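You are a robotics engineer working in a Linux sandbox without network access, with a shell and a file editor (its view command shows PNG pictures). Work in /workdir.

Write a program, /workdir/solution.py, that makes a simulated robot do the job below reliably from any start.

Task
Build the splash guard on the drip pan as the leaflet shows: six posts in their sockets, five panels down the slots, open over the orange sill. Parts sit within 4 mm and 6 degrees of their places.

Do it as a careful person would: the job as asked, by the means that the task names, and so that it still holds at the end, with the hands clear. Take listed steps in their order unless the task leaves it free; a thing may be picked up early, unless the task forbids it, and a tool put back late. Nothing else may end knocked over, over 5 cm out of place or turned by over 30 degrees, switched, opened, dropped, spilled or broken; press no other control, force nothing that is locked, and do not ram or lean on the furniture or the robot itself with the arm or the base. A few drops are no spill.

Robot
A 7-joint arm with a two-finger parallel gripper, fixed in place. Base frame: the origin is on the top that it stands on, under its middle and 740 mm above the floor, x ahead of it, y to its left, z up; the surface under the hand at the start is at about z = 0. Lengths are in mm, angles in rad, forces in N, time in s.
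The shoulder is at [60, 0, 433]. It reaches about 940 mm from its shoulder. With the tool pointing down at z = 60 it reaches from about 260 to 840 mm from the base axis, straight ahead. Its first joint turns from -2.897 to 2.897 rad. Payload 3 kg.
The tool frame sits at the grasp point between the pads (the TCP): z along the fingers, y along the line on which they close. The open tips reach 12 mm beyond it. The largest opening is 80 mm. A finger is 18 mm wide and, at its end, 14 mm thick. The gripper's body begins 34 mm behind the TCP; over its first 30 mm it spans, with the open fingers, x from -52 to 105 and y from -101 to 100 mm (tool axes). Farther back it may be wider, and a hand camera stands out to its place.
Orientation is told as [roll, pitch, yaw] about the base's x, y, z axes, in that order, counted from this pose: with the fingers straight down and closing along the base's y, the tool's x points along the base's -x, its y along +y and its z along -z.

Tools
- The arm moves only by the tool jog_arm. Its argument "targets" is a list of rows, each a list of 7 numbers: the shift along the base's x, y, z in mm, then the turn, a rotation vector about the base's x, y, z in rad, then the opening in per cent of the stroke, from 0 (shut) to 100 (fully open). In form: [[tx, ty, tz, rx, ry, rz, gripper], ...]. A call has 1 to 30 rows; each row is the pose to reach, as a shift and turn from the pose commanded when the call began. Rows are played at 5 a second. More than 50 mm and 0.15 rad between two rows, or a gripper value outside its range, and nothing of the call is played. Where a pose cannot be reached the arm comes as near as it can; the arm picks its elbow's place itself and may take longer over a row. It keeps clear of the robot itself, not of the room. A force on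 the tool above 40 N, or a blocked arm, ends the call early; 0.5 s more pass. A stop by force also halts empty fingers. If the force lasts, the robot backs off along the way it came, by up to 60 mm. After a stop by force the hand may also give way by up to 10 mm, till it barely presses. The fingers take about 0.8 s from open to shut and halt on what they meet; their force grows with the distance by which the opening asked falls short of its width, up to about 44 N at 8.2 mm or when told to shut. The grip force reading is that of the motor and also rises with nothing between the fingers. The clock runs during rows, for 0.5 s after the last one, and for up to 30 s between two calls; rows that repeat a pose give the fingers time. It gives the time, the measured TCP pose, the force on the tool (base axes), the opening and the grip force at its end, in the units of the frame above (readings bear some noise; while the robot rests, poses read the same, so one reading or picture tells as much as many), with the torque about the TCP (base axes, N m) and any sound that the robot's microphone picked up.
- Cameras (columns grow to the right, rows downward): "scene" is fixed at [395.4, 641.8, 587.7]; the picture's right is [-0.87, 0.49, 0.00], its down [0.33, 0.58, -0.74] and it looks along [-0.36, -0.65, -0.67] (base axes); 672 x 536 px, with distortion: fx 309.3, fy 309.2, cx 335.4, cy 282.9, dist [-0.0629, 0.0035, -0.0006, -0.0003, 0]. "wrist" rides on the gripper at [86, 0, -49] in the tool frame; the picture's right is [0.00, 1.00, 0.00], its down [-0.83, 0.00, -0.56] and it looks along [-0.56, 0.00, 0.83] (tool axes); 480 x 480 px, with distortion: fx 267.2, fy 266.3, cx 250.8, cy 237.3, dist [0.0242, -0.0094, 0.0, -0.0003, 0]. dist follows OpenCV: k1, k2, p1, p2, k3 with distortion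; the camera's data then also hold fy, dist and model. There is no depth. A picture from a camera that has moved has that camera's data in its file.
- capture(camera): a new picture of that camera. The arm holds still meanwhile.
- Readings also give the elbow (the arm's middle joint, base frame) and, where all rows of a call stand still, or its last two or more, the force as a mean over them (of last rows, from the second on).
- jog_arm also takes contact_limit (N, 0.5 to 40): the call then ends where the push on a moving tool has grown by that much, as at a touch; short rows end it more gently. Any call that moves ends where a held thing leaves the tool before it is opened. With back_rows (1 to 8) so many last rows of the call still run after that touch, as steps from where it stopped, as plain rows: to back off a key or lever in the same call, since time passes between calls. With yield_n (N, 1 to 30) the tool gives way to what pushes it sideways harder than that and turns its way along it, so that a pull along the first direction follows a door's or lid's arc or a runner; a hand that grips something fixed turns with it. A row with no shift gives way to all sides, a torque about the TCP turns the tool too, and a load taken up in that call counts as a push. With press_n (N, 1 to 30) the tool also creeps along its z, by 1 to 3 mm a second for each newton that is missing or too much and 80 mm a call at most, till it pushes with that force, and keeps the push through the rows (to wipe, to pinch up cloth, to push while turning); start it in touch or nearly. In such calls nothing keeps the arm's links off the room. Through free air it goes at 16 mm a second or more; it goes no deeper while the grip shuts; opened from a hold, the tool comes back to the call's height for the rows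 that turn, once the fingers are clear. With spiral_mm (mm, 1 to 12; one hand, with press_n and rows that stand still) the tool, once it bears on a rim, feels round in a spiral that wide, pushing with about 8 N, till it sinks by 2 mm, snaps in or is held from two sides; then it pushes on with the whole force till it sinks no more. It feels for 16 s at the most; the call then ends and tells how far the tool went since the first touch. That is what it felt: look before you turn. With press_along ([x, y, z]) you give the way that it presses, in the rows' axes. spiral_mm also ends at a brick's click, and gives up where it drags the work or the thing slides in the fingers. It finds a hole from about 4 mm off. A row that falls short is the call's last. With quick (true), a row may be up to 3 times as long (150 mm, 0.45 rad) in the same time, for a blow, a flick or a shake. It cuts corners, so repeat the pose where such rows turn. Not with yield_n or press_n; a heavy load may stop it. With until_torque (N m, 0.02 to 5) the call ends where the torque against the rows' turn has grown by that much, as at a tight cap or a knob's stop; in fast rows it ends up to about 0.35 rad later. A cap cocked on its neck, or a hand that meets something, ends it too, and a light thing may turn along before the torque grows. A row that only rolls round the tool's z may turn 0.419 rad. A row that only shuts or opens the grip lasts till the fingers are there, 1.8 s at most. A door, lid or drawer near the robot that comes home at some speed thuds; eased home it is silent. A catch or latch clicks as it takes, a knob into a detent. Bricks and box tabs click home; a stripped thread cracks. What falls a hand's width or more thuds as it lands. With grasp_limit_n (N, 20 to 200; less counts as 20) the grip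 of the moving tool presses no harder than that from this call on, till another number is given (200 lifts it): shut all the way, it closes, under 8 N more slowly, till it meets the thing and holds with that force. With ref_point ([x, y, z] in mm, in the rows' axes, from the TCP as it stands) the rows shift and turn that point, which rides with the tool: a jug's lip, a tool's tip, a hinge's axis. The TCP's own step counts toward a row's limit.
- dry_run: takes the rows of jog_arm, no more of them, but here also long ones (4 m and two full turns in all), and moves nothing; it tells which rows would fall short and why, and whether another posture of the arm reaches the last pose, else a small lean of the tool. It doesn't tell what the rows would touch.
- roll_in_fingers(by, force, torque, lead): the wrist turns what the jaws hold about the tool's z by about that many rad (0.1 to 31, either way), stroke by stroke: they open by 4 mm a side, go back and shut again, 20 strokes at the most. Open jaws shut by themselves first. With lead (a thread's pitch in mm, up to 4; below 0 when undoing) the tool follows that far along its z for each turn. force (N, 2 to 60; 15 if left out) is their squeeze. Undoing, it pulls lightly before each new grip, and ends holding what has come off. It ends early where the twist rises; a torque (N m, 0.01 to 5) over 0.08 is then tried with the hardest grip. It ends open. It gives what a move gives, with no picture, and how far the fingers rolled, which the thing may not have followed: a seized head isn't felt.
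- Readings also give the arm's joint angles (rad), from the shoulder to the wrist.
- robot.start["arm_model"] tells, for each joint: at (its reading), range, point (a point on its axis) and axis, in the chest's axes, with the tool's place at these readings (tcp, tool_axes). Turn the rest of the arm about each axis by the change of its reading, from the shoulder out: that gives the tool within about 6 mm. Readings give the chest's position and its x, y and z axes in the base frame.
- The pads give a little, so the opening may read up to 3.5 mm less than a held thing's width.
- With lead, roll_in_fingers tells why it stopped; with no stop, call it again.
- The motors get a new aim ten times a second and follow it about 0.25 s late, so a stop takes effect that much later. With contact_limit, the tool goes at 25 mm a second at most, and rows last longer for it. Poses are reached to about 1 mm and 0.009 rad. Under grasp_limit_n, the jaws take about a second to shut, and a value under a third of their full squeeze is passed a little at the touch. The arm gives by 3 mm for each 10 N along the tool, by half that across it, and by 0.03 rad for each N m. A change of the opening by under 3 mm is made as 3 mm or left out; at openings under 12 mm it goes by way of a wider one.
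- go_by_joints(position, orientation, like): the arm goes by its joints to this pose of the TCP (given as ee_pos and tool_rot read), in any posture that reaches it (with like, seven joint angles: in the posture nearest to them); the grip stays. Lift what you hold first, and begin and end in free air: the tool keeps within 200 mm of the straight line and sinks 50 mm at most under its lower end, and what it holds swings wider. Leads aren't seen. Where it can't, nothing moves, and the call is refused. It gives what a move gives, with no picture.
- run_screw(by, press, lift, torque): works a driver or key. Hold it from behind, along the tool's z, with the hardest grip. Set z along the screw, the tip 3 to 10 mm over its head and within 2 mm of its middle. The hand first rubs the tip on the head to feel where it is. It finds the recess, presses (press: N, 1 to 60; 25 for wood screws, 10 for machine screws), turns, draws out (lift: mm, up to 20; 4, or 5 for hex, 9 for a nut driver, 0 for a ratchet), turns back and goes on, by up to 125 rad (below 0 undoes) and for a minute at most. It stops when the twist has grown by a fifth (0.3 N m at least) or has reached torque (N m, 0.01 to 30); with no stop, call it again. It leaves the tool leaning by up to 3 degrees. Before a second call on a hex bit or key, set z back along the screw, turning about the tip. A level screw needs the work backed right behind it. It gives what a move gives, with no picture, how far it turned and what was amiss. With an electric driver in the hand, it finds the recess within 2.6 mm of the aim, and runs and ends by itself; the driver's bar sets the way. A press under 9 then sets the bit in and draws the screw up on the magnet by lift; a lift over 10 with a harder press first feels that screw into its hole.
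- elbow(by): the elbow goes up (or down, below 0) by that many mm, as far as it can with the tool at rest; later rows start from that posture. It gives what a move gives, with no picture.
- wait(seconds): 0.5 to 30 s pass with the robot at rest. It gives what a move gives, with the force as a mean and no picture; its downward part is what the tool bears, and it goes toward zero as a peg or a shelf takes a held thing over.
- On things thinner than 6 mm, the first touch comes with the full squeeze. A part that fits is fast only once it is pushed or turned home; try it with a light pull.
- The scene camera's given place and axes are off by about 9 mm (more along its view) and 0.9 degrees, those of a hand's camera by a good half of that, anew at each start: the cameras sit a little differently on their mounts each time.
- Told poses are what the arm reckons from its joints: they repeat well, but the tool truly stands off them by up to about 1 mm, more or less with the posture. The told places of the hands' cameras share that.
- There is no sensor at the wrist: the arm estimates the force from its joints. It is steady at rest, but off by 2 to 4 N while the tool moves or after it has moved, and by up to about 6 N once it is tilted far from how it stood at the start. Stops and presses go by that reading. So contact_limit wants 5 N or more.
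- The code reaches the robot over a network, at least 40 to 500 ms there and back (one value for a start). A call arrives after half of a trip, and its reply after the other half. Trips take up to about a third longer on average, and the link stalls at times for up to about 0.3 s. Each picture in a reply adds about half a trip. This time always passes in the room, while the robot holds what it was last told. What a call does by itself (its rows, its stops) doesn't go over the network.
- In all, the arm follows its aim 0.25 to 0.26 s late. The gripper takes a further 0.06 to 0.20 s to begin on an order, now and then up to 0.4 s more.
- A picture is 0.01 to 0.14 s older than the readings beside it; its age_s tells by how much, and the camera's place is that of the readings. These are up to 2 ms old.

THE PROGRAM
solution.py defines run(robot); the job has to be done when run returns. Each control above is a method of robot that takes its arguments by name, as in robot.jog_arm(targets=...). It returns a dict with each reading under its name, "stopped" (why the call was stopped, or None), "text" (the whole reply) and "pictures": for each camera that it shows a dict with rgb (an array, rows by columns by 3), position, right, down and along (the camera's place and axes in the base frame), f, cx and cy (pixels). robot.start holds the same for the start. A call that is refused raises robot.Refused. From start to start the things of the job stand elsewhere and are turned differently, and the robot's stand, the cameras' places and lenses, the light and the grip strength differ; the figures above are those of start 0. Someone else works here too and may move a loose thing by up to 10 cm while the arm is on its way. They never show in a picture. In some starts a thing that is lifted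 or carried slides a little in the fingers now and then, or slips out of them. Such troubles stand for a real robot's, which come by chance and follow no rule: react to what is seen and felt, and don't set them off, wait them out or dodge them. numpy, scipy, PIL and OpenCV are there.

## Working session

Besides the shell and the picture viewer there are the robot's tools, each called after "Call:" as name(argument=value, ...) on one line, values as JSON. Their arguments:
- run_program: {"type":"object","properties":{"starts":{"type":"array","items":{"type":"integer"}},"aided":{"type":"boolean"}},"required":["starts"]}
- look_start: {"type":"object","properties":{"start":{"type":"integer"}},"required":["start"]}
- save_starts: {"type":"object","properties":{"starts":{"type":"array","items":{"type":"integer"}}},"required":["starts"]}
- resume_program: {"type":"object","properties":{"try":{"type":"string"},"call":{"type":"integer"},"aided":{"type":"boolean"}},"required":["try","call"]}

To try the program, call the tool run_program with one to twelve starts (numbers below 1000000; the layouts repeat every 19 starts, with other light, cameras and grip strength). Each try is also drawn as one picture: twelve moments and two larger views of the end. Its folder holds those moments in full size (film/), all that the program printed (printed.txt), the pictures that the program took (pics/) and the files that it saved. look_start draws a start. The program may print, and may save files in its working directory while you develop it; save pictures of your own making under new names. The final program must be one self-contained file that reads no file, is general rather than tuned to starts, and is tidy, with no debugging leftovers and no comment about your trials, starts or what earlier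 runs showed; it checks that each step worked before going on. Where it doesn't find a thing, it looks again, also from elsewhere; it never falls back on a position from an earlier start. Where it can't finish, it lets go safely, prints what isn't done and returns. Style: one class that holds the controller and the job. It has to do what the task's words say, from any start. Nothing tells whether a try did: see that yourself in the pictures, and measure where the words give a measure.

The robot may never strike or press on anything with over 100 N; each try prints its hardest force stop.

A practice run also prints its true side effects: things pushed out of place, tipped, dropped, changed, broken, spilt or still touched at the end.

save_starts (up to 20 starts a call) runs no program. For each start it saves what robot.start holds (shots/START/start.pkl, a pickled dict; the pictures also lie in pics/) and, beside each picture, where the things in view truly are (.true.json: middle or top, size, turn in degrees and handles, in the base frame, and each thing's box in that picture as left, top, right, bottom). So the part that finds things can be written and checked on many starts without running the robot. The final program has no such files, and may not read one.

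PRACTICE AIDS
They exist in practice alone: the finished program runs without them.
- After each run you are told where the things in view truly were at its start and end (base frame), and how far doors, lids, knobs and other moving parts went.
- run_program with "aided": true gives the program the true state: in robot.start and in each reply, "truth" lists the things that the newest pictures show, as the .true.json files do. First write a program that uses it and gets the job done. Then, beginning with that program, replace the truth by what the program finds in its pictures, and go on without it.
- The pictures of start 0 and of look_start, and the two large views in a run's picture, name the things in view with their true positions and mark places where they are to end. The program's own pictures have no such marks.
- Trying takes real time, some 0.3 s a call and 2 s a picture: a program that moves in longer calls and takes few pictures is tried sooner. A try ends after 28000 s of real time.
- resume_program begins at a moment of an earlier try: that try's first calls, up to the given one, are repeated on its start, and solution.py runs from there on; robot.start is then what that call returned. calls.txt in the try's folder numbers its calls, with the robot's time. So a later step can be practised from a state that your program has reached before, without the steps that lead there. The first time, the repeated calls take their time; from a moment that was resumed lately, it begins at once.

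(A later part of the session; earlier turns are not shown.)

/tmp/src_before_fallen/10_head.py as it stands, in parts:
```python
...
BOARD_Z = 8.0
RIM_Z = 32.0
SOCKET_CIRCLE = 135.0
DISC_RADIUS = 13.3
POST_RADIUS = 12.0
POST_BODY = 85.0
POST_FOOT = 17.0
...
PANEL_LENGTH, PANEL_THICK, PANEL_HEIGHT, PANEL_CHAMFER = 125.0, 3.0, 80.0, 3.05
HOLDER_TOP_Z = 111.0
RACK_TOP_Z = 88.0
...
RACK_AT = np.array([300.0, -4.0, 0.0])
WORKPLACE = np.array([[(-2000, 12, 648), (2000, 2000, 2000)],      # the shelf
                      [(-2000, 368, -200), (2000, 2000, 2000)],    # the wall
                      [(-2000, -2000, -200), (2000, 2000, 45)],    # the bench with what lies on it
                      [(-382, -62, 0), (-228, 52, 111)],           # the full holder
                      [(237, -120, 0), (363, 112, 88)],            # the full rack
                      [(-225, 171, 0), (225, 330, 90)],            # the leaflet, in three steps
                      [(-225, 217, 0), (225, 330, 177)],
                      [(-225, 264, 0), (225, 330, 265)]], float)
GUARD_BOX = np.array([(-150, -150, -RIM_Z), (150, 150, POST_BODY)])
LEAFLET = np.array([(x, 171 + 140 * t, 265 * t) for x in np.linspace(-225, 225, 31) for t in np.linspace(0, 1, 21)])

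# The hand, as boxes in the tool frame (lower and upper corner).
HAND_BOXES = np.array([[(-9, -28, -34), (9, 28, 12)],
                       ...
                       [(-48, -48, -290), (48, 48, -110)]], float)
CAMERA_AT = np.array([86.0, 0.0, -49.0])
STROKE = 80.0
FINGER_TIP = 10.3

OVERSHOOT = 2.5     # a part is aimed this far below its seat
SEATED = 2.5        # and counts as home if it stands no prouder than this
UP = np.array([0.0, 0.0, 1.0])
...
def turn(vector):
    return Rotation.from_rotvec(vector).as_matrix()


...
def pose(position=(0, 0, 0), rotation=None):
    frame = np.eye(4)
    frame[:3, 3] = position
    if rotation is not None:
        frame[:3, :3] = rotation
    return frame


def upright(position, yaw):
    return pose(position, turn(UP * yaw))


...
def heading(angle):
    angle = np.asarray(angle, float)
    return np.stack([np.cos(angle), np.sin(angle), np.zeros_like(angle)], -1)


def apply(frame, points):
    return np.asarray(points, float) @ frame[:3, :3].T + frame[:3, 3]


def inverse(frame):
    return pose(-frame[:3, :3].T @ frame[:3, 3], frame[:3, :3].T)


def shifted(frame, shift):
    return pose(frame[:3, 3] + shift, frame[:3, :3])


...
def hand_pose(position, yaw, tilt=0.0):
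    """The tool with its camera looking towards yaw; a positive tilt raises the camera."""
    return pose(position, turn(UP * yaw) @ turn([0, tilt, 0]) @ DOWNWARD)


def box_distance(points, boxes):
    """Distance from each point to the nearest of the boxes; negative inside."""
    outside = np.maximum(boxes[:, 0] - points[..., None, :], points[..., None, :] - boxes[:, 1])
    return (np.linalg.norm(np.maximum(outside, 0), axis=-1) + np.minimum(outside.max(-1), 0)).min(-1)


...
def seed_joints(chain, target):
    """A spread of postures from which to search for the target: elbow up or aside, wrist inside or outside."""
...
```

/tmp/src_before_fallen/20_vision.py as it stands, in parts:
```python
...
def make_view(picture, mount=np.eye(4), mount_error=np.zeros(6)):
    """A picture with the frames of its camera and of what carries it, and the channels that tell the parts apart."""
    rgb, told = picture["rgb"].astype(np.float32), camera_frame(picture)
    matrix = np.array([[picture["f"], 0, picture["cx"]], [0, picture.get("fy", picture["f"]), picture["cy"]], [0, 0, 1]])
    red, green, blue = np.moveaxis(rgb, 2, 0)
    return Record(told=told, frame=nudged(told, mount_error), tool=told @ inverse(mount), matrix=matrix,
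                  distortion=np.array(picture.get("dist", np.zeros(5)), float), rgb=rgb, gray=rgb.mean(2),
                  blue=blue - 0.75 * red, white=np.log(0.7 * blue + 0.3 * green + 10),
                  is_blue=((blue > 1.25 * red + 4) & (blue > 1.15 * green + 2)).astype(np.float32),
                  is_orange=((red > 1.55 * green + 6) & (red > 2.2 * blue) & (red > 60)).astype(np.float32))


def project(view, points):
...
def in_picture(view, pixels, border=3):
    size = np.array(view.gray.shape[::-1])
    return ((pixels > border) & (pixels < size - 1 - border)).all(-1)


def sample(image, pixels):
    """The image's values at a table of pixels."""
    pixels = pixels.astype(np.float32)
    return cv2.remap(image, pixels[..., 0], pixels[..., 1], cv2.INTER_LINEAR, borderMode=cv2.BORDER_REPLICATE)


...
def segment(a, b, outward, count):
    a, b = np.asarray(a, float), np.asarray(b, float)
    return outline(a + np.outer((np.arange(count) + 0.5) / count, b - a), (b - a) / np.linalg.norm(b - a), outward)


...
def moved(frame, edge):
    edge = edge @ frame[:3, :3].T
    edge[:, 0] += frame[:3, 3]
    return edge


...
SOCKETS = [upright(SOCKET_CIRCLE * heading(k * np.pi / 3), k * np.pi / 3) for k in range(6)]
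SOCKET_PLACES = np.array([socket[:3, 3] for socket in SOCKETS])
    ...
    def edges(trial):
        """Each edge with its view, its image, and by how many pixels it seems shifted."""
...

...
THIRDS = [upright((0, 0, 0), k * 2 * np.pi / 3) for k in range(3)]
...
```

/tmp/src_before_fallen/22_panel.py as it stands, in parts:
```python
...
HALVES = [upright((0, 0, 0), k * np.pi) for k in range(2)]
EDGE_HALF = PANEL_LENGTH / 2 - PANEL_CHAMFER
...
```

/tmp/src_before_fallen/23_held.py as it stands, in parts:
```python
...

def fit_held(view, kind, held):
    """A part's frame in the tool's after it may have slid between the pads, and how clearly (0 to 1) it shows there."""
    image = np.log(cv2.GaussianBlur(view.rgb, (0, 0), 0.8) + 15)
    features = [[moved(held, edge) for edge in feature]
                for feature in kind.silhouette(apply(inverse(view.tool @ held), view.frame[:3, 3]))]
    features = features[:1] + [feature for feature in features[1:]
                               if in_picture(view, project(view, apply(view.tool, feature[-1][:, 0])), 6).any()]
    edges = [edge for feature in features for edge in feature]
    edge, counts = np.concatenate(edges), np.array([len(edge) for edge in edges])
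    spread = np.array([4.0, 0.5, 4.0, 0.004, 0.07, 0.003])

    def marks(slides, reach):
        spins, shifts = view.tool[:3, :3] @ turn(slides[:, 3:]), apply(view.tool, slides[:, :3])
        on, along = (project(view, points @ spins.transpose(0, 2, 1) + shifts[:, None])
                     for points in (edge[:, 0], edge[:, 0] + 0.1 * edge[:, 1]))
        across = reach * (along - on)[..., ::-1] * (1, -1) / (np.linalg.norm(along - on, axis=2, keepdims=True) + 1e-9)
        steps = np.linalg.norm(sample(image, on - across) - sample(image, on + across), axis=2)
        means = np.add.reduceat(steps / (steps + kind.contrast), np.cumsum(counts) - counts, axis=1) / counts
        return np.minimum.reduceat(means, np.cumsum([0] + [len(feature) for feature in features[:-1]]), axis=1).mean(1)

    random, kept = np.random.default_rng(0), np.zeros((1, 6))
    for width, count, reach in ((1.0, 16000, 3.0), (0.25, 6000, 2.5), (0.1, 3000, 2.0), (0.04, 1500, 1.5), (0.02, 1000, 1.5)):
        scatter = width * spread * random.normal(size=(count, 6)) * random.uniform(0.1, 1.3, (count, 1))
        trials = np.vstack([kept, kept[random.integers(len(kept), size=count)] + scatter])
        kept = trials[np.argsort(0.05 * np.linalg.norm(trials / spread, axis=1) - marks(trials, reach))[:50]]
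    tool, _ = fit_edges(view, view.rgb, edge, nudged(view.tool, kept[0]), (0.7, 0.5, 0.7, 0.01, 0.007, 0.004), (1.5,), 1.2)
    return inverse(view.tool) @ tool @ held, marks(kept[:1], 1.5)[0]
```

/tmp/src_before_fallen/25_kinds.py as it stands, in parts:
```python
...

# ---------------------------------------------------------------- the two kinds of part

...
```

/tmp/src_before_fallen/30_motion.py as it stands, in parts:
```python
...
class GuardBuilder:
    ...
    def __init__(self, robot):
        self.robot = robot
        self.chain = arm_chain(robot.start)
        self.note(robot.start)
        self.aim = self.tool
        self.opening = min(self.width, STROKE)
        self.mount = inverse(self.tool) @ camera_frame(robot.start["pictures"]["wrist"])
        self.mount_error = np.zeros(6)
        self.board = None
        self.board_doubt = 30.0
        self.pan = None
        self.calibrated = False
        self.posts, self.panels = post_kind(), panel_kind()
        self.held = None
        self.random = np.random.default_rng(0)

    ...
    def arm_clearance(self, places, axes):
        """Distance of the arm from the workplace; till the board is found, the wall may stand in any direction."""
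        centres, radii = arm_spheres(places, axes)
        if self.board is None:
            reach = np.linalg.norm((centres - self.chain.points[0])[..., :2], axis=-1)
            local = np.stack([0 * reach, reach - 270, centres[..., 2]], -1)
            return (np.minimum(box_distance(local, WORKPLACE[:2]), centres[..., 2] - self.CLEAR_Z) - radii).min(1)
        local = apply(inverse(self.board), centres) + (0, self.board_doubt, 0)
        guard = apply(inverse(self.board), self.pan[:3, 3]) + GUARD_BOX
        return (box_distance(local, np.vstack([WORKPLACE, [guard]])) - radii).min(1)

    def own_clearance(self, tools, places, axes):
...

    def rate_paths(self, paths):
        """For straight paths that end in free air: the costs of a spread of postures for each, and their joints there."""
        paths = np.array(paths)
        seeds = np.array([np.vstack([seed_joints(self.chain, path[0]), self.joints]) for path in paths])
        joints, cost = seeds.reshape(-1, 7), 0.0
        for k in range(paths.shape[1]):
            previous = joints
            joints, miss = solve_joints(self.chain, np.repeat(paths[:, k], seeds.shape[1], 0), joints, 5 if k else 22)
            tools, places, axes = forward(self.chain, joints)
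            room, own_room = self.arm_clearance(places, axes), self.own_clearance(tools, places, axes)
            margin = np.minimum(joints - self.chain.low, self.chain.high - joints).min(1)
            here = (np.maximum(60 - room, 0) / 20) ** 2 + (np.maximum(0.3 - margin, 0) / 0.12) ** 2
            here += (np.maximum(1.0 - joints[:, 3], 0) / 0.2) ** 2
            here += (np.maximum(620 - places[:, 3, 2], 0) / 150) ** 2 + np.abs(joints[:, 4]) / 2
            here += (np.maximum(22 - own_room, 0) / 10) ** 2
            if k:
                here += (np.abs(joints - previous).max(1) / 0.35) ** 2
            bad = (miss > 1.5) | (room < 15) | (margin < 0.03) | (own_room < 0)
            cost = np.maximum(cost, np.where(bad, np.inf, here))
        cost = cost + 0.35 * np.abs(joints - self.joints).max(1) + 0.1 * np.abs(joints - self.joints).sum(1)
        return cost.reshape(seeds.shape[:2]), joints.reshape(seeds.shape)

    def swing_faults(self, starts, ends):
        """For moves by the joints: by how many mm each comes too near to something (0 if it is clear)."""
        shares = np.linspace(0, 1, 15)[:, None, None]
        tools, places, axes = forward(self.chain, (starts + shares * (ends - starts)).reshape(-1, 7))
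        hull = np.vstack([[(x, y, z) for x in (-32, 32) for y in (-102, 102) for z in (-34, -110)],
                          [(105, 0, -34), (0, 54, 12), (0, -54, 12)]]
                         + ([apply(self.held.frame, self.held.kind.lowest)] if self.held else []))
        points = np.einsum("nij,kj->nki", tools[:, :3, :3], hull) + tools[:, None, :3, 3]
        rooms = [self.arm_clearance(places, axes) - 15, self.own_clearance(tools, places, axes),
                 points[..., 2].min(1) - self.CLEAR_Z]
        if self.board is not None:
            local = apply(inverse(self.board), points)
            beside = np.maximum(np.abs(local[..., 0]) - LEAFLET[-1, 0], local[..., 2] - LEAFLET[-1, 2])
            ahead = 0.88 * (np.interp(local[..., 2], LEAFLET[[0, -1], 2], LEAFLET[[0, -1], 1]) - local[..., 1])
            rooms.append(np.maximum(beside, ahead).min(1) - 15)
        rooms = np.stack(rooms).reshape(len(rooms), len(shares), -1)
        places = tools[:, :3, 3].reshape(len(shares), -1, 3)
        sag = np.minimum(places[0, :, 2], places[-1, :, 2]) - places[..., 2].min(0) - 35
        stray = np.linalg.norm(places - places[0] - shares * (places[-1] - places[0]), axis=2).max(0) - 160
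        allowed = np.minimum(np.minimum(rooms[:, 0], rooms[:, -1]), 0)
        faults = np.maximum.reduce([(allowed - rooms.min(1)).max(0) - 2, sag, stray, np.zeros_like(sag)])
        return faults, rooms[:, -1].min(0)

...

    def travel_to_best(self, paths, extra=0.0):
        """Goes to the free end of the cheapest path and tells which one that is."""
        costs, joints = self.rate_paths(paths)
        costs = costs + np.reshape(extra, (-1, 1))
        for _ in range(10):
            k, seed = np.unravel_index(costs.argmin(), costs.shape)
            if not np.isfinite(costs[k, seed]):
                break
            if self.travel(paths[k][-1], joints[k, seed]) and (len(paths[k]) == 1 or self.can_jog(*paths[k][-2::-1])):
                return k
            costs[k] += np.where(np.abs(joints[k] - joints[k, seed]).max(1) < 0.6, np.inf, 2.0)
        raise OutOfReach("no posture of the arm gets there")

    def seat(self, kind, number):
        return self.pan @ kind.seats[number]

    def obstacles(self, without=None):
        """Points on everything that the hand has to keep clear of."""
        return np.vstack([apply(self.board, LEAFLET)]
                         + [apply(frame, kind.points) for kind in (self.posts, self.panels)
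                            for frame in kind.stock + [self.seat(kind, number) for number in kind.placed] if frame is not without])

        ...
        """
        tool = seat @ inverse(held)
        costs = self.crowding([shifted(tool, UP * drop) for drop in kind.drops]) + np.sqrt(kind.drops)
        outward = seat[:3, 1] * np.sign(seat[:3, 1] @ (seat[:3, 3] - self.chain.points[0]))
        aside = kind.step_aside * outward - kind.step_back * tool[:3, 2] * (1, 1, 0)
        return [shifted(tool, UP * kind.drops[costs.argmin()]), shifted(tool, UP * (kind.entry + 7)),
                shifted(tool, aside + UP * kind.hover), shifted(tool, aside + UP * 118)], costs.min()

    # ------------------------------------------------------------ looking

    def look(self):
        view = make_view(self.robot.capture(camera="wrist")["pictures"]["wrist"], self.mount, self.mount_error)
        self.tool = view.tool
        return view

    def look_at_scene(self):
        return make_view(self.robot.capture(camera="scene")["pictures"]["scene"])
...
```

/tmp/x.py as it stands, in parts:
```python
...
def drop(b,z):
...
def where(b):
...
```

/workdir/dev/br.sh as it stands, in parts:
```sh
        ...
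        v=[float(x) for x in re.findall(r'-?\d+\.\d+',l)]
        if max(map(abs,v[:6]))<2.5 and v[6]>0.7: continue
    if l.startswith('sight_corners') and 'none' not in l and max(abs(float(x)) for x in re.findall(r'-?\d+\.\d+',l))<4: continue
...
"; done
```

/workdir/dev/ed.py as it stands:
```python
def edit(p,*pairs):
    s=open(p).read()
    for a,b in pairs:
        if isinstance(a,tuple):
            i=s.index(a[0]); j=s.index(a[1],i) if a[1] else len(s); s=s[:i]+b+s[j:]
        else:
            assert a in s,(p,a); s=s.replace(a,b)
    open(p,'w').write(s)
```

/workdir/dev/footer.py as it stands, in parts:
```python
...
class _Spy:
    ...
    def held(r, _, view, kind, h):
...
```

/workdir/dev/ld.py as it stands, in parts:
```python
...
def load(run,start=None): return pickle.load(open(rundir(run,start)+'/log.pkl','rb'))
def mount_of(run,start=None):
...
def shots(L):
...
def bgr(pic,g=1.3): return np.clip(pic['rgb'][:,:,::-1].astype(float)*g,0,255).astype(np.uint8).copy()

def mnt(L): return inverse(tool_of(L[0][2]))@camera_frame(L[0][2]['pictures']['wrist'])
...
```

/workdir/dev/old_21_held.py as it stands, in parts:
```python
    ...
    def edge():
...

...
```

```bash
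cd /workdir
sed -i 's/v\[6\]>0.7/v[6]>0.42/' dev/br.sh
grep -n -e '#22[6-9]' -e '#23[0-9]' runs/027_start34/printed.txt | cut -c1-170; grep -n -e '#16[0-9]' -e '#170' runs/027_start36/printed.txt | cut -c1-170
cat dev/mont.py
cat > /tmp/v.py <<'E'
exec(open('/workdir/dev/ld.py').read())
ims=[]
for run,st,ns in ((27,34,(238,241,243)),(27,36,(170,232,235))):
    L=load(run,st); S=shots(L)
    for n in ns:
        n=min(S,key=lambda k:abs(k-n)); ims.append(bgr(S[n][0],1.1)); print(st,n,[(x['centre'],x['tilt'],x['yaw'],x.get('foot_top_z')) for x in S[n][3] if 'panel' in x['name'] and x['tilt']>3])
cv2.imwrite('/tmp/m.png',np.vstack([np.hstack(ims[:3]),np.hstack(ims[3:])]))
E
python3 /tmp/v.py
```

```text
293:  #226 go_ t=359.8 p=[350.0, -74.1, 207.4] F=[0.4, 0.3, 0.7] w=22.0 q=[1.81, 0.52, -1.74, 2.95, 1.1, 0.58, -1.77] dq=0.01 
294:  #227 dry_run every row is in reach
295:  #228 jog t=361.6 p=[350.5, -74.6, 207.3] F=[0.5, -0.3, 1.1] w=25.9 q=[1.8, 0.52, -1.74, 2.94, 1.09, 0.58, -1.77] 
296:  #229 capture {'camera': 'wrist'}
298:  #230 jog t=364.0 p=[253.4, -50.0, 109.6] F=[-0.1, -0.2, 1.6] w=25.9 q=[1.28, 0.56, -0.9, 2.98, 2.0, 0.48, -2.37] 
299:  #231 jog t=366.3 p=[253.6, -49.5, 79.0] F=[-0.9, 0.6, 1.5] w=25.9 q=[1.22, 0.73, -0.78, 2.92, 2.13, 0.59, -2.43] 
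300:  #232 jog t=367.7 p=[253.6, -49.5, 79.0] F=[-0.3, 0.6, 2.2] w=3.1 q=[1.22, 0.73, -0.78, 2.92, 2.13, 0.58, -2.42] 
301:  #233 jog t=369.6 p=[350.8, -75.0, 207.5] F=[0.1, 0.0, 0.4] w=0.0 q=[1.81, 0.49, -1.76, 2.95, 1.06, 0.56, -1.75] stopped in row 8: the held thing left the tool; the 
304:  #234 jog t=370.5 p=[350.8, -74.6, 214.8] F=[0.1, -0.1, 0.5] w=0.0 q=[1.86, 0.53, -1.8, 2.95, 1.06, 0.6, -1.74] 
305:  #235 go_ t=372.4 p=[486.2, 124.0, 323.2] F=[-0.8, -0.4, 0.9] w=0.0 q=[2.13, 0.5, -1.84, 2.51, 0.63, 0.89, -1.75] dq=0.01 
306:  #236 capture {'camera': 'wrist'}
309:  #237 go_ t=376.5 p=[330.6, -142.5, 269.4] F=[-0.4, 0.4, 1.1] w=0.0 q=[1.72, 0.84, -1.97, 2.92, 1.01, 0.94, -3.53] dq=0.01 
310:  #238 capture {'camera': 'wrist'}
313:  #239 jog t=377.9 p=[330.8, -142.3, 269.4] F=[-0.4, 0.3, 1.1] w=0.0 q=[1.72, 0.84, -1.97, 2.92, 1.01, 0.94, -3.53] 
207:  #160 jog t=238.2 p=[347.6, -159.9, 109.3] F=[2.4, 0.5, -2.1] w=26.0 q=[0.87, 0.74, -0.99, 2.7, 1.62, 0.6, -2.38] 
208:  #161 jog t=240.4 p=[347.5, -159.8, 79.1] F=[2.0, -0.6, -1.7] w=26.0 q=[0.79, 0.84, -0.88, 2.65, 1.74, 0.62, -2.45] 
209:  #162 jog t=241.9 p=[347.5, -159.8, 79.1] F=[2.0, -0.7, -1.7] w=3.1 q=[0.79, 0.84, -0.88, 2.65, 1.74, 0.62, -2.45] 
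210:  #163 jog t=243.7 p=[347.8, -159.6, 206.9] F=[2.5, -0.2, -3.6] w=3.1 q=[1.37, 0.6, -1.6, 2.85, 1.15, 0.67, -2.07] 
211:  #164 capture {'camera': 'wrist'}
213:  #165 go_ t=246.2 p=[400.2, -123.7, 204.1] F=[2.3, 0.0, -0.8] w=0.0 q=[1.35, 0.26, -1.52, 2.82, 0.72, 0.37, -2.02] dq=0.43 the held thing left the tool; the commande
216:  #166 jog t=247.0 p=[399.1, -124.6, 215.3] F=[2.2, -0.2, -1.2] w=0.0 q=[1.5, 0.3, -1.67, 2.82, 0.74, 0.42, -2.04] 
217:  #167 go_ t=249.1 p=[517.9, 152.8, 323.4] F=[1.6, 1.3, 0.1] w=0.0 q=[2.03, 0.27, -1.71, 2.41, 0.37, 0.8, -2.57] dq=0.01 
218:  #168 capture {'camera': 'wrist'}
221:  #169 go_ t=251.9 p=[331.4, -142.7, 269.2] F=[3.2, -0.1, -2.1] w=0.0 q=[1.78, 0.74, -2.05, 2.94, 0.92, 0.85, -3.47] dq=0.01 
222:  #170 capture {'camera': 'wrist'}
import sys,numpy as np,cv2
def mont(ims,cols,out,scale=1):
    ims=[cv2.resize(i,None,fx=scale,fy=scale,interpolation=cv2.INTER_CUBIC if scale>1 else cv2.INTER_AREA) for i in ims]
    h=max(i.shape[0] for i in ims); w=max(i.shape[1] for i in ims)
    rows=(len(ims)+cols-1)//cols
    M=np.zeros((rows*h,cols*w,3),np.uint8)
    for k,i in enumerate(ims): M[k//cols*h:k//cols*h+i.shape[0],k%cols*w:k%cols*w+i.shape[1]]=i
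    cv2.imwrite(out,M)
if __name__=='__main__':
    mont([cv2.imread(f) for f in sys.argv[4:]],int(sys.argv[2]),sys.argv[1],float(sys.argv[3]))
34 238 [([374.0, -44.0, 59.0], 12, -131.0, [7.0, 111.0])]
34 241 [([374.0, -44.0, 59.0], 12, -131.0, [7.0, 111.0])]
34 243 [([374.0, -44.0, 59.0], 12, -131.0, [7.0, 111.0])]
36 170 [([458.0, -129.0, 22.0], 95, -102.0, [8.0, 35.0])]
36 232 [([458.0, -129.0, 22.0], 95, -102.0, [8.0, 35.0])]
36 235 [([458.0, -129.0, 22.0], 95, -102.0, [8.0, 35.0])]
```

View /tmp/m.png

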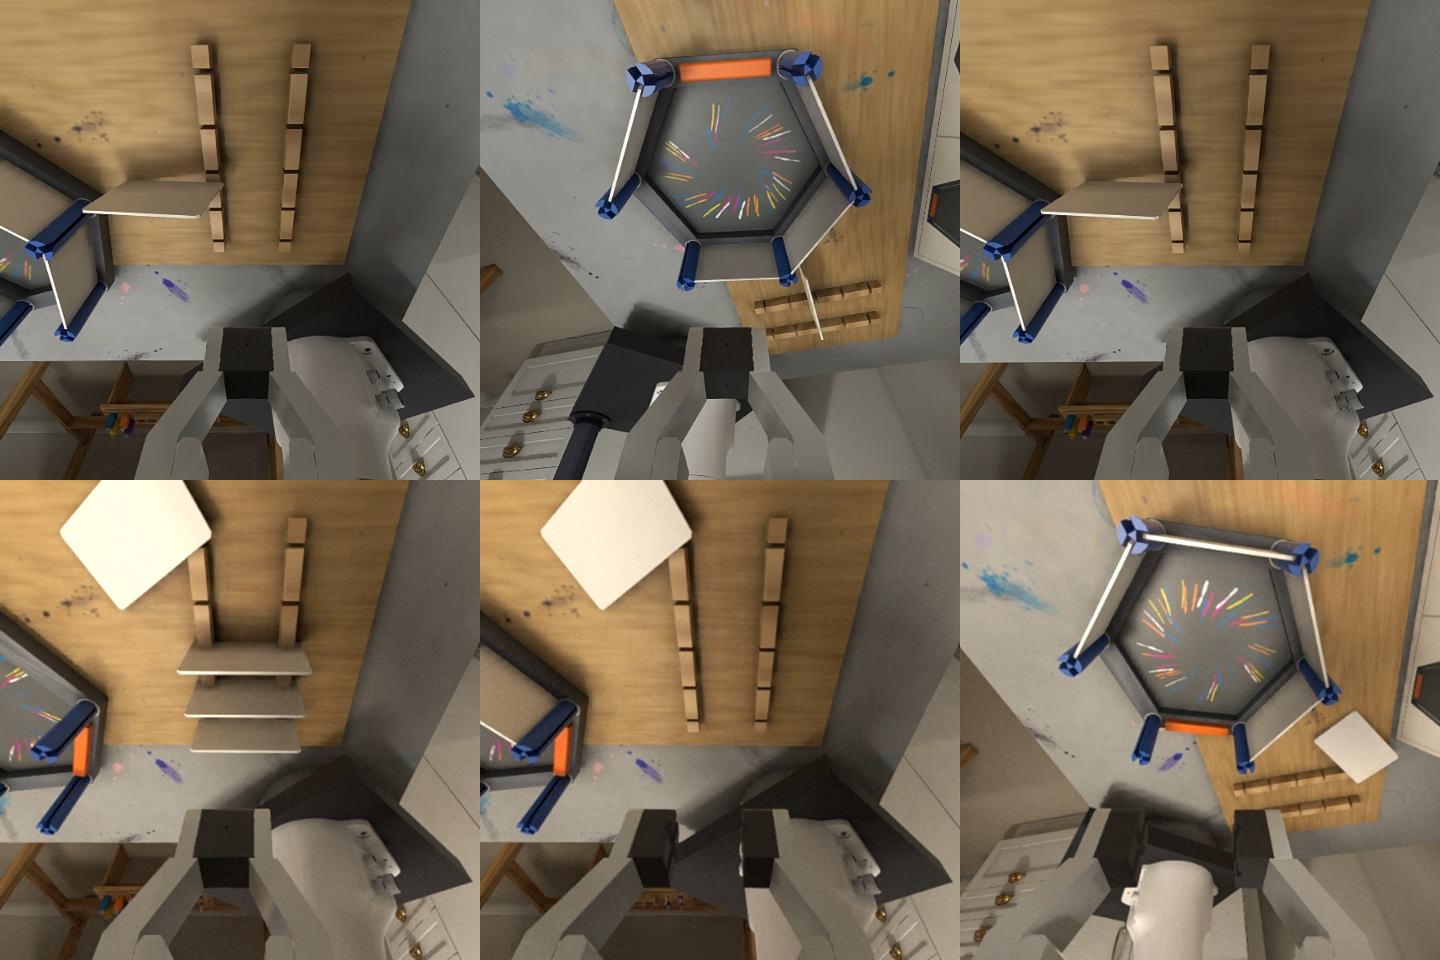

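```bash
cd /workdir
python3 - <<'E'
import json
for x in json.load(open('/workdir/shots/0/pics/000_scene.true.json'))[:40] if isinstance(json.load(open('/workdir/shots/0/pics/000_scene.true.json')),list) else json.load(open('/workdir/shots/0/pics/000_scene.true.json'))['things']:
    if 'post' not in x['name'] and 'guard panel' not in x['name']: print(x)
E
cat > /tmp/v.py <<'E'
exec(open('/workdir/dev/ld.py').read())
ims=[]
for run,st,n in ((27,34,238),(27,34,241),(27,36,232)):
    L=load(run,st); S=shots(L); v=make_view(S[n][0]); 
    a=v.white; b=np.log(v.rgb[...,2]+10)-0.6*np.log(v.rgb[...,0]+10)
    ims+=[np.clip((x-np.percentile(x,2))/(np.percentile(x,99.5)-np.percentile(x,2))*255,0,255).astype(np.uint8) for x in (a,b)]
cv2.imwrite('/tmp/m.png',cv2.resize(np.vstack([np.hstack(ims[0::2]),np.hstack(ims[1::2])]),None,fx=.75,fy=.75,interpolation=cv2.INTER_AREA))
E
python3 /tmp/v.py
```

```text
{'name': 'hexagonal drip pan', 'centre': [407.0, -234.0, 27.0], 'size': [302.0, 264.0, 38.0], 'yaw': -12.0, 'tilt': 0, 'foot_top_z': [8.0, 46.0], 'box': [138, 226, 239, 292]}
{'name': 'splash guard kit board', 'centre': [433.0, -315.0, 14.0], 'size': [880.0, 320.0, 28.0], 'yaw': 180.0, 'tilt': 0, 'foot_top_z': [0.0, 28.0], 'box': [19, 197, 301, 339]}
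{'name': 'splash guard leaflet', 'centre': [433.0, -583.0, 133.0], 'size': [420.0, 193.0, 265.0], 'yaw': 180.0, 'tilt': 0, 'foot_top_z': [0.0, 265.0], 'box': [71, 130, 228, 244]}
```

View /tmp/m.png

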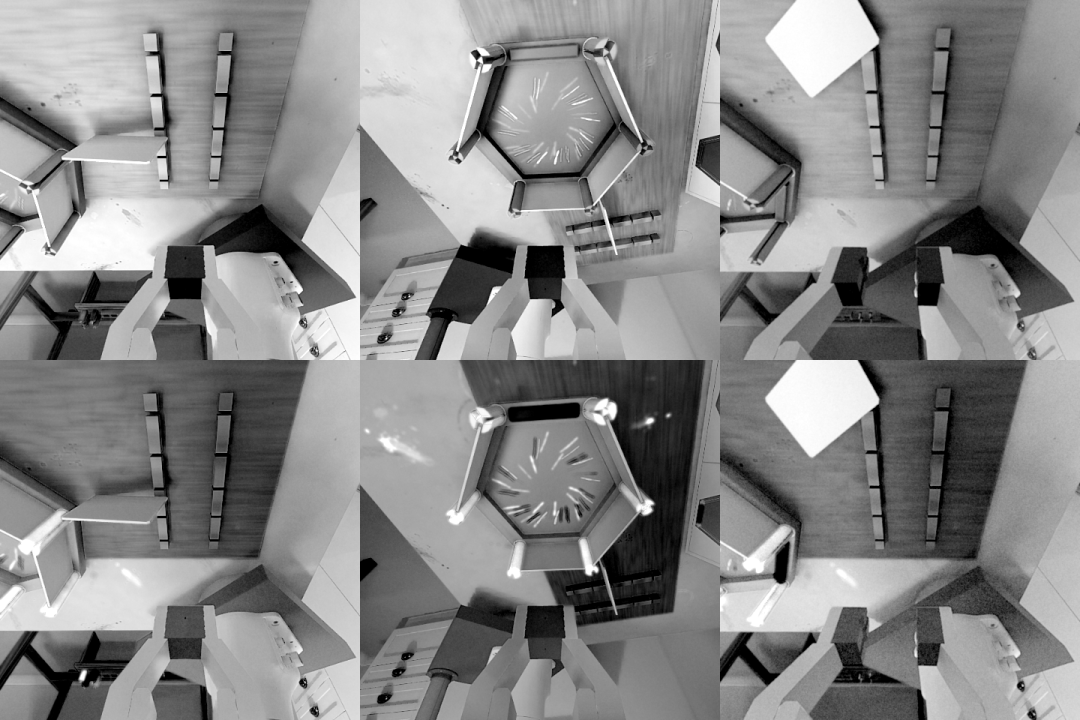

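```bash
cd /workdir && cat > src/24_fallen.py <<'E'
# ---------------------------------------------------------------- a part that has fallen
# Its lying frame is in its middle: x along it (a post's from foot to top), y across it, z up.
# Its rim is a list of sides; on a round part, a sample's z tells how far a slanting view moves it along x.

POST_HALF = (POST_BODY + POST_FOOT) / 2
POST_RIM = [segment((-30, POST_RADIUS, 0), (48, POST_RADIUS, 0), (0, 1, 0), 6),
            segment((-30, -POST_RADIUS, 0), (48, -POST_RADIUS, 0), (0, -1, 0), 6),
            segment((POST_HALF, -5, 11), (POST_HALF, 5, 11), (1, 0, 0), 2),
            np.concatenate([segment((-50, 7, -4), (-41, 7, -8), (0, 1, 0), 2),
                            segment((-50, -7, -4), (-41, -7, -8), (0, -1, 0), 2),
                            segment((-POST_HALF, -2, -4), (-POST_HALF, 2, -4), (-1, 0, 0), 1)])]
PANEL_RIM = [moved(half, side) for half in HALVES for side in (
    segment((-EDGE_HALF, PANEL_HEIGHT / 2, 0), (EDGE_HALF, PANEL_HEIGHT / 2, 0), (0, 1, 0), 6),
    segment((PANEL_LENGTH / 2, -36, 0), (PANEL_LENGTH / 2, 36, 0), (1, 0, 0), 4))]


def rim_marks(view, kind, image, trials, reach):
    """For each trial frame: how clearly, up to 1, the view shows the part there."""
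    along, across, slant = trials[:, :3, 0], trials[:, :3, 1], 0.0
    if kind.is_round:
        sight = trials[:, :3, 3] - view.frame[:3, 3]
        across = np.cross(along, sight)
        length = np.linalg.norm(across, axis=1, keepdims=True) + 1e-9
        across, slant = across / length, np.abs((along * sight).sum(1, keepdims=True)) / length
    rim, axes = np.concatenate(kind.rim), np.stack([along, across, slant * along], 1)
    inner, outer = (project(view, trials[:, None, :3, 3] + (rim[:, 0] + way * reach * rim[:, 2]) @ axes) for way in (-1, 1))
    steps = np.tanh((sample(image, inner) - sample(image, outer)) / kind.rim_contrast) * in_picture(view, outer)
    counts = np.array([len(side) for side in kind.rim])
    sides = np.add.reduceat(steps, np.cumsum(counts) - counts, axis=1) / counts
    return 0.75 * sides.mean(1) + 0.25 * sides.min(1)


def resting_frames(kind, centre, half, count, random):
    """A spread of the ways in which a part may have come to rest: flat, aslant, leaning or on edge."""
    roll, pitch = np.where(random.random((2, count)) < [[0.6], [0.15]], random.uniform(-1.75, 1.75, (2, count)),
                           0.3 * random.normal(size=(2, count)) * random.random((2, count)))
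    frames = np.tile(np.eye(4), (count, 1, 1))
    frames[:, :3, :3] = Rotation.from_euler("xyz", np.c_[roll, pitch, random.uniform(-np.pi, np.pi, count)]).as_matrix()
    frames[:, :2, 3] = centre[:2] + random.uniform(-half, half, (count, 2))
    frames[:, 2, 3] = np.abs(frames[:, 2, :3]) @ kind.extent + kind.thickness / 2 + random.triangular(0, 8, 36, count)
    return frames


def search_fallen(views, kind, centre, half, is_free):
    """The frame of a part that two of the views show near the centre, where is_free allows, and its mark."""
    images = [cv2.GaussianBlur(getattr(view, kind.channel), (0, 0), 1.0) for view in views]

    def marks(trials, reach):
        each = np.sort([np.concatenate([rim_marks(view, kind, image, trials[k:k + 20000], reach)
                                        for k in range(0, len(trials), 20000)]) for view, image in zip(views, images)], 0)
        return 0.5 * each[-2] + 0.5 * np.maximum(each[-3:], 0).mean(0)

    random, count = np.random.default_rng(len(views)), 20000
    trials = resting_frames(kind, centre, half, 60000 + int(6 * half ** 2), random)
    for reach, keep in ((11.0, 2000), (9.0, 800), (7.0, 300), (5.0, 120), (3.5, 50), (2.5, 20), (1.5, 10), (1.0, 1)):
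        trials = trials[is_free(trials)]
        if not len(trials):
            return None, 0.0
        kept = trials[np.argsort(-marks(trials, reach))[:keep]]
        kept = np.concatenate([kept, kept @ HALVES[1]])
        scatter = reach * random.normal(size=(count, 6)) * random.uniform(0.05, 1, (count, 1))
        trials = kept[random.integers(len(kept), size=count)]
        trials[:, :3, :3] = trials[:, :3, :3] @ turn(scatter[:, 3:] * (0.025, 0.018, 0.015))
        trials[:, :3, 3] += 0.8 * scatter[:, :3]
        trials = np.concatenate([kept, trials])
    along, normal = kept[0, :3, 0], UP if kind.is_round else kept[0, :3, 2] * np.sign(kept[0, 2, 2])
    across = np.cross(normal, along) / np.linalg.norm(np.cross(normal, along))
    return pose(kept[0, :3, 3], np.c_[along, across, np.cross(along, across)]), marks(kept[:1], 3.0)[0]


E
python3 - <<'E'
exec(open('/workdir/dev/ed.py').read())
edit('/workdir/src/20_vision.py',('''    return Record(told=told,''','''    is_blue = ((blue > 1.25 * red + 4) & (blue > 1.15 * green + 2)).astype(np.float32)
    return Record(told=told,'''),
('''                  is_blue=((blue > 1.25 * red + 4) & (blue > 1.15 * green + 2)).astype(np.float32),
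''','''                  pale=np.log(blue + 10) - 0.55 * np.log(red + 10) - 0.5 * is_blue, is_blue=is_blue,
'''))
E
cat > dev/t_fallen.py <<'E'
exec(open('/workdir/dev/ld.py').read())
import time
K={'post':Record(is_round=True,rim=POST_RIM,channel='is_blue',rim_contrast=0.6,extent=np.array([45,0,0]),thickness=24),'panel':Record(is_round=False,rim=PANEL_RIM,channel='pale',rim_contrast=0.12,extent=np.array([62,40,0]),thickness=3)}
for run,st,want,ns,c in ((27,34,'panel',(238,241,236),(330,-100)),(27,36,'panel',(232,235),(350,-150)),(20,29,'panel',(243,249),(84,-280)),(20,31,'post',(110,136),(755,380)),(19,21,'panel',(248,253),(156,-260)),(12,6,'post',(95,99),(554,160)),(20,28,'post',(13,33),(700,300)),(20,28,'panel',(136,142),(300,-100))):
    L=load(run,st); S=shots(L); m=(mnt(L),mount_of(run,st)); ns=[min(S,key=lambda k:abs(k-n)) for n in ns]
    V=[make_view(S[n][0],*m) for n in ns]; t=time.process_time()
    known=np.array([x['centre'] for n in ns for x in (S[n][3] or []) if want in x['name'] and x['tilt']<3]+[(0,0,999)])
    f,mk=search_fallen(V,K[want],np.array(c,float),200,lambda F:(F[:,2,3]>-3)&(np.linalg.norm(F[:,None,:3,3]-known,axis=2).min(1)>30)); t=time.process_time()-t
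    T=[(x['centre'],x['tilt'],x['yaw']) for n in ns for x in (S[n][3] or []) if want in x['name'] and x['tilt']>3][:1]
    print(st,ns,f'{t:.1f}s',T,(f[:3,3].round(1),np.degrees(Rotation.from_matrix(f[:3,:3]).as_euler('xyz')).round(1),round(mk,2),[float(rim_marks(v,K[want],cv2.GaussianBlur(getattr(v,K[want].channel),(0,0),1.0),f[None],3.0).round(2)[0]) for v in V]))
E
python3 dev/t_fallen.py
```

```text
34 [238, 241, 236] 5.0s [([374.0, -44.0, 59.0], 12, -131.0)] (array([226.7,  85. ,  25.1]), array([ 34.3, -11.3, 154.2]), np.float64(0.35), [0.37, 0.43, 0.23])
36 [232, 235] 3.1s [([458.0, -129.0, 22.0], 95, -102.0)] (array([ 458.5, -127.8,   22.7]), array([  -5.1,   -8.6, -101.9]), np.float64(0.76), [0.69, 0.98])
29 [243, 249] 3.8s [([84.0, -309.0, 30.0], 90, -180.0)] (array([  84.7, -308.9,   30.6]), array([  -0.4,    0. , -179.7]), np.float64(1.0), [1.0, 1.0])
31 [110, 136] 3.4s [([843.0, 420.0, 18.0], 95, 97.0)] (array([846.4, 419.9,  17.3]), array([ 0. ,  5.3, 25.2]), np.float64(0.74), [0.8, 0.72])
21 [248, 253] 3.3s [([129.0, -269.0, 28.0], 85, -115.0)] (array([ 128.6, -268.1,   30.5]), array([ 6.7, 14.2, 64.7]), np.float64(0.9), [1.0, 0.87])
6 [95, 99] 3.4s [([615.0, 94.0, 20.0], 90, -117.0)] (array([562.7, -12.3,  34.4]), array([  0. , -12.8,  70.9]), np.float64(0.62), [0.6, 0.69])
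28 [13, 33] 3.5s [] (array([545.3, 134.5,   6. ]), array([  0. ,  11.6, 139.7]), np.float64(0.16), [0.11, 0.31])
28 [136, 140] 3.3s [] (array([422.4,  68.1,  58.7]), array([ 84.6,  -3.9, -45.1]), np.float64(0.59), [0.57, 0.65])
```

```bash
cd /workdir && cp -r src /tmp/src_ctx7 && python3 - <<'E'
exec(open('/workdir/dev/ed.py').read())
edit('/workdir/src/10_head.py',
('''SOCKET_CIRCLE = 135.0
''','''PAN_FLOOR_Z, PAN_INSIDE, PAN_OUTSIDE = 12.0, 100.0, 134.0
SOCKET_CIRCLE = 135.0
'''),
(('WORKPLACE = np','GUARD_BOX'),'''WORKPLACE = np.array([[(-2000, 12, 648), (2000, 2000, 2000)],      # the shelf
                      [(-2000, 368, -200), (2000, 2000, 2000)],    # the wall
                      [(-2000, -2000, -200), (2000, 2000, 28)],    # the bench with the board
                      [(-225, 171, 0), (225, 330, 90)],            # the leaflet, in three steps
                      [(-225, 217, 0), (225, 330, 177)],
                      [(-225, 264, 0), (225, 330, 265)]], float)
GROUND = np.array([[(-440, -160, 0), (440, 160, BOARD_Z)],         # the board
                   [(-400, -80, 0), (-210, 70, 26)],               # the holder
                   [(247, -120, 0), (263, 112, 28)],               # the rails of the rack
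                   [(337, -120, 0), (353, 112, 28)]], float)
'''),
(('# The hand, as boxes','CAMERA_AT'),'''# The hand's body in the tool frame, as boxes (lower and upper corner) and as points on their edges.
HAND_BOXES = np.array([[(-32, -102, -110), (32, 102, -34)],
                       [(-52, -35, -110), (105, 35, -34)],
                       [(-48, -48, -290), (48, 48, -110)]], float)
HAND_POINTS = np.array([low + (high - low) * np.roll((share, a, b), axis) for low, high in HAND_BOXES
                        for axis in range(3) for a in (0, 1) for b in (0, 1) for share in np.linspace(0, 1, 13)])
'''),
('''FINGER_TIP = 10.3
''','''FINGER_TIP = 10.3
FINGER_END = 12.0
'''),
('''def box_distance(''','''def finger_box(opening):
    return np.array([(-9, -opening / 2 - 14, -34), (9, opening / 2 + 14, FINGER_END)])


def finger_ends(opening):
    return np.array([(x, side * (opening / 2 + y), FINGER_END) for side in (-1, 1) for x in (-9, 0, 9) for y in (0, 14)])


def box_distance('''))

edit('/workdir/src/23_held.py',
('''def fit_held(''','''def face_silhouette(_):
    """A panel as seen from one of its faces."""
    return [[moved(PANEL_LYING, np.concatenate(PANEL_RIM[::2]))], [moved(PANEL_LYING, PANEL_RIM[1])], [moved(PANEL_LYING, PANEL_RIM[3])]]


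def fit_held('''),
('''    spread = np.array([4.0, 0.5, 4.0, 0.004, 0.07, 0.003])
''','''    spread = np.array(kind.slack)
'''))

edit('/workdir/src/24_fallen.py',
('''POST_RIM = [''','''POST_LYING = pose(-POST_HALF * UP, turn([0, -np.pi / 2, 0]))
PANEL_LYING = pose(-PANEL_HEIGHT / 2 * UP, turn([np.pi / 2, 0, 0]))
POST_RIM = ['''),
('''# Its lying frame is in its middle: x along it (a post's from foot to top), y across it, z up.
''','''# Its lying frame is in its middle: x along it (a post's from foot to top), y across it, z up.
# POST_LYING and PANEL_LYING place that frame in the part's own.
'''))

edit('/workdir/src/25_kinds.py',
(('# ---------------------------------------------------------------- the two kinds',None),'''# ---------------------------------------------------------------- the kinds of part
# turns: the part's symmetries. grasps: tool frames in the part's frame. points, corners: its upper body and its ends.
# entry: how deep it goes into its seat. drops: from how high it may be let go. hover, step_back, step_aside: from
# where the seat is sighted. slack: how it may slide in the fingers. store: the box round its full stock.
# stock: the frames of the parts that stand ready, or None till they are looked for. placed: the filled seats.

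def post_kind():
    styles = [(yaw, tilt) for tilt in np.radians([0, 12, -12, 22, -22, 32, 42]) for yaw in (np.pi / 3, 0.0)]
    ring = POST_RADIUS * heading(np.arange(8) * np.pi / 4)
    return Record(name="post", turns=THIRDS, thickness=2 * POST_RADIUS, opening=44.0, entry=POST_FOOT,
                  seats=[socket @ pose(UP * POST_BODY) for socket in SOCKETS],
                  grasps=[third @ hand_pose(-12 * UP, yaw, tilt) for yaw, tilt in styles for third in THIRDS],
                  grasp_costs=np.repeat([6 * abs(tilt) + 2 * (tilt < 0) + 0.5 * (yaw == 0) for yaw, tilt in styles], 3),
                  points=np.vstack([ring - depth * UP for depth in (0, 20, 40, 60, 80)]),
                  corners=np.array([0 * UP, -2 * POST_HALF * UP]),
                  drops=(0.0,), hover=62.0, step_back=30.0, step_aside=0.0,
                  dithers=[(0, 0), (0, 0), (1.5, 0), (-0.8, 1.3), (-0.8, -1.3)],
                  locate=locate_post, silhouette=post_silhouette, contrast=0.5, slack=(4, 0.5, 4, 0.004, 0.07, 0.003),
                  lying=POST_LYING, is_round=True, extent=(45, 0, 0), rim=POST_RIM, channel="is_blue", rim_contrast=0.6,
                  store=[(-382, -62, 0), (-228, 52, HOLDER_TOP_Z)], stock=None, placed=set())


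def panel_kind():
    styles = [(0, 0), (12, 0), (-18, 0), (34, 0), (-34, 0), (18, 15), (34, 15), (18, 30), (34, 30), (34, 42),
              (52, 32), (52, 44), (59, 45), (54, 55)]
    middles = (SOCKET_PLACES[:-1] + SOCKET_PLACES[1:]) / 2
    return Record(name="panel", turns=HALVES, thickness=PANEL_THICK, opening=26.0, entry=POST_BODY,
                  seats=[upright(middle + UP * PANEL_HEIGHT, (k + 2) * np.pi / 3) for k, middle in enumerate(middles)],
                  grasps=[half @ hand_pose((offset, 0, -6 if offset > 55 else -9), 0.0, math.radians(tilt))
                          for offset, tilt in styles for half in HALVES],
                  grasp_costs=np.repeat([abs(offset) / 12 + tilt / 10 for offset, tilt in styles], 2),
                  points=np.array([(x, 0, -z) for x in np.linspace(-0.5, 0.5, 11) * PANEL_LENGTH for z in (0, 20, 40, 60)]),
                  corners=np.array([(end * PANEL_LENGTH / 2, 0, -z) for end in (-1, 1) for z in (0, PANEL_HEIGHT)]),
                  drops=(0.0, 10.0, 20.0, 30.0), hover=107.0, step_back=0.0, step_aside=40.0,
                  dithers=[(0, 0), (0, 0), (2, 0), (-2, 0), (0, 2), (0, -2), (4, 0), (-4, 0)],
                  locate=locate_panel, silhouette=panel_silhouette, contrast=0.15, slack=(4, 0.5, 4, 0.004, 0.07, 0.003),
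                  lying=PANEL_LYING, is_round=False, extent=(PANEL_LENGTH / 2, PANEL_HEIGHT / 2, 0), rim=PANEL_RIM,
                  channel="pale", rim_contrast=0.12,
                  store=[(237, -120, 0), (363, 112, RACK_TOP_Z)], stock=None, placed=set())


def pinched_kind(panels):
    """A panel that is held across its long edges, with the fingers pointing at its face."""
    upside_down = pose(-PANEL_HEIGHT * UP, turn([np.pi, 0, 0]))
    return Record(**{**vars(panels), "turns": HALVES + [half @ upside_down for half in HALVES],
                     "thickness": PANEL_HEIGHT - 1, "drops": (44.0, 52.0, 60.0, 68.0), "step_aside": 0.0,
                     "silhouette": face_silhouette, "slack": (4, 0.5, 2, 0.03, 0.06, 0.01)})


'''))

edit('/workdir/src/30_motion.py',
('''        self.held = None
        self.random''','''        self.pinched = pinched_kind(self.panels)
        self.held = None
        self.lost_at = None
        self.misses = []
        self.random'''),
('''        return (box_distance(local, np.vstack([WORKPLACE, [guard]])) - radii).min(1)
''','''        stores = [kind.store for kind in (self.posts, self.panels) if kind.stock is None or kind.stock]
        return (box_distance(local, np.vstack([WORKPLACE, [guard] + stores])) - radii).min(1)
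'''),
('self.held.kind.lowest','self.held.kind.corners'),
('''    def travel_to_best(self, paths, extra=0.0):
        """Goes to the free end of the cheapest path and tells which one that is."""
        costs, joints = self.rate_paths(paths)
        costs = costs + np.reshape(extra, (-1, 1))
''','''    def path_costs(self, paths, extra):
        """What each path costs in its best posture, with its extra cost."""
        return self.rate_paths(paths, extra)[0].min(1)

    def travel_to_best(self, paths, extra=0.0):
        """Goes to the free end of the cheapest path and tells which one that is."""
        costs, joints = self.rate_paths(paths, extra)
'''),
(('    def rate_paths(','        joints, cost = seeds'),'''    def rate_paths(self, paths, extra):
        """For straight paths that end in free air: the costs of a spread of postures for each, and their joints there."""
        extra = np.broadcast_to(extra, len(paths))
        open_paths = np.isfinite(extra) | (np.arange(len(paths)) == 0)
        costs, joints = self.rate_postures(np.array(paths)[open_paths])
        rows = np.cumsum(open_paths) - 1
        return costs[rows] + extra[:, None], joints[rows]

    def rate_postures(self, paths):
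        seeds = np.array([np.vstack([seed_joints(self.chain, path[0]), self.joints]) for path in paths])
'''),
(('    def obstacles(','    # ------------------------------------------------------------ looking'),'''    def standing_parts(self, kind):
        return (kind.stock or []) + [self.seat(kind, number) for number in kind.placed]

    def obstacles(self, without=None):
        """Points on everything tall that the hand has to keep clear of."""
        return np.vstack([apply(self.board, LEAFLET)] + [apply(frame, kind.points) for kind in (self.posts, self.panels)
                                                         for frame in self.standing_parts(kind) if frame is not without])

    def ground_under(self, points):
        """The height of the bench, the board or the pan under each point."""
        local = apply(inverse(self.board), points)[..., None, :2]
        over = ((local > GROUND[:, 0, :2]) & (local < GROUND[:, 1, :2])).all(-1)
        apothem = (apply(inverse(self.pan), points) @ heading((np.arange(6) + 0.5) * np.pi / 3).T).max(-1)
        pan = np.select([apothem < PAN_INSIDE, apothem < PAN_OUTSIDE], [PAN_FLOOR_Z, RIM_Z], 0.0)
        return np.maximum((over * GROUND[:, 1, 2]).max(-1), pan)

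    def ground_room(self, frame, points):
        """How far these points of the frame keep above the ground."""
        points = apply(frame, points)
        return (points[:, 2] - self.ground_under(points)).min()

    def crowding(self, tools, without=None, opening=28.0):
        """A cost for how near the hand comes to things in each of these poses."""
        points, boxes = self.obstacles(without), np.vstack([HAND_BOXES, [finger_box(opening)]])
        room = np.array([min(box_distance(apply(inverse(tool), points), boxes).min(), self.ground_room(tool, HAND_POINTS))
                         for tool in tools])
        return np.where(room < 3, np.inf, (np.maximum(18 - room, 0) / 8) ** 2)

    def rise(self, kind, part, tool):
        """How far the hand has to lift the part to be above everything on the board."""
        return self.CLEAR_Z + 8 - np.vstack([apply(tool, HAND_POINTS), apply(part, kind.corners)])[:, 2].min()

    def lift_path(self, kind, part, grasp, draw=30.0):
        """Poses from a grip that draw the part out and lift it into free air, away from the robot's column if that is near."""
        tool = part @ grasp
        free = shifted(tool, draw * (part[:3, 2] if part[2, 2] > 0.6 else UP))
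        offset = (tool[:3, 3] - self.chain.points[0]) * (1, 1, 0)
        away = offset * max(300 / np.linalg.norm(offset) - 1, 0)
        rise = self.rise(kind, part, tool) - (free[2, 3] - tool[2, 3])
        return [tool, free] + [shifted(free, share * (away + UP * rise)) for share in (0.4, 0.7, 1.0)]

    def seat_path(self, kind, seat, held):
        """Poses from the seat up: to just over its mouth, to where the camera sees it, into free air; and a cost.

        Where the hand has no room at the seat itself, the path begins as much higher as the part may drop.
        """
        tool = seat @ inverse(held)
        costs = self.crowding([shifted(tool, UP * drop) for drop in kind.drops]) + np.sqrt(kind.drops)
        outward = seat[:3, 1] * np.sign(seat[:3, 1] @ (seat[:3, 3] - self.chain.points[0]))
        aside = kind.step_aside * outward - kind.step_back * tool[:3, 2] * (1, 1, 0)
        return [shifted(tool, UP * kind.drops[costs.argmin()]), shifted(tool, UP * (kind.entry + 7)),
                shifted(tool, aside + UP * kind.hover),
                shifted(tool, aside + UP * max(118, self.rise(kind, seat, tool)))], costs.min()

'''))
E
sed -n 1,30p dev/ed.py >/dev/null; grep -n "rate_paths" src/*
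```

```text
src/30_motion.py:107:    def rate_paths(self, paths, extra):
src/30_motion.py:225:        return self.rate_paths(paths, extra)[0].min(1)
src/30_motion.py:229:        costs, joints = self.rate_paths(paths, extra)
src/40_job.py:79:        seating = (self.rate_paths(paths)[0].min(1) + costs).reshape(-1, len(kind.turns)).min(1).repeat(len(kind.turns))
```

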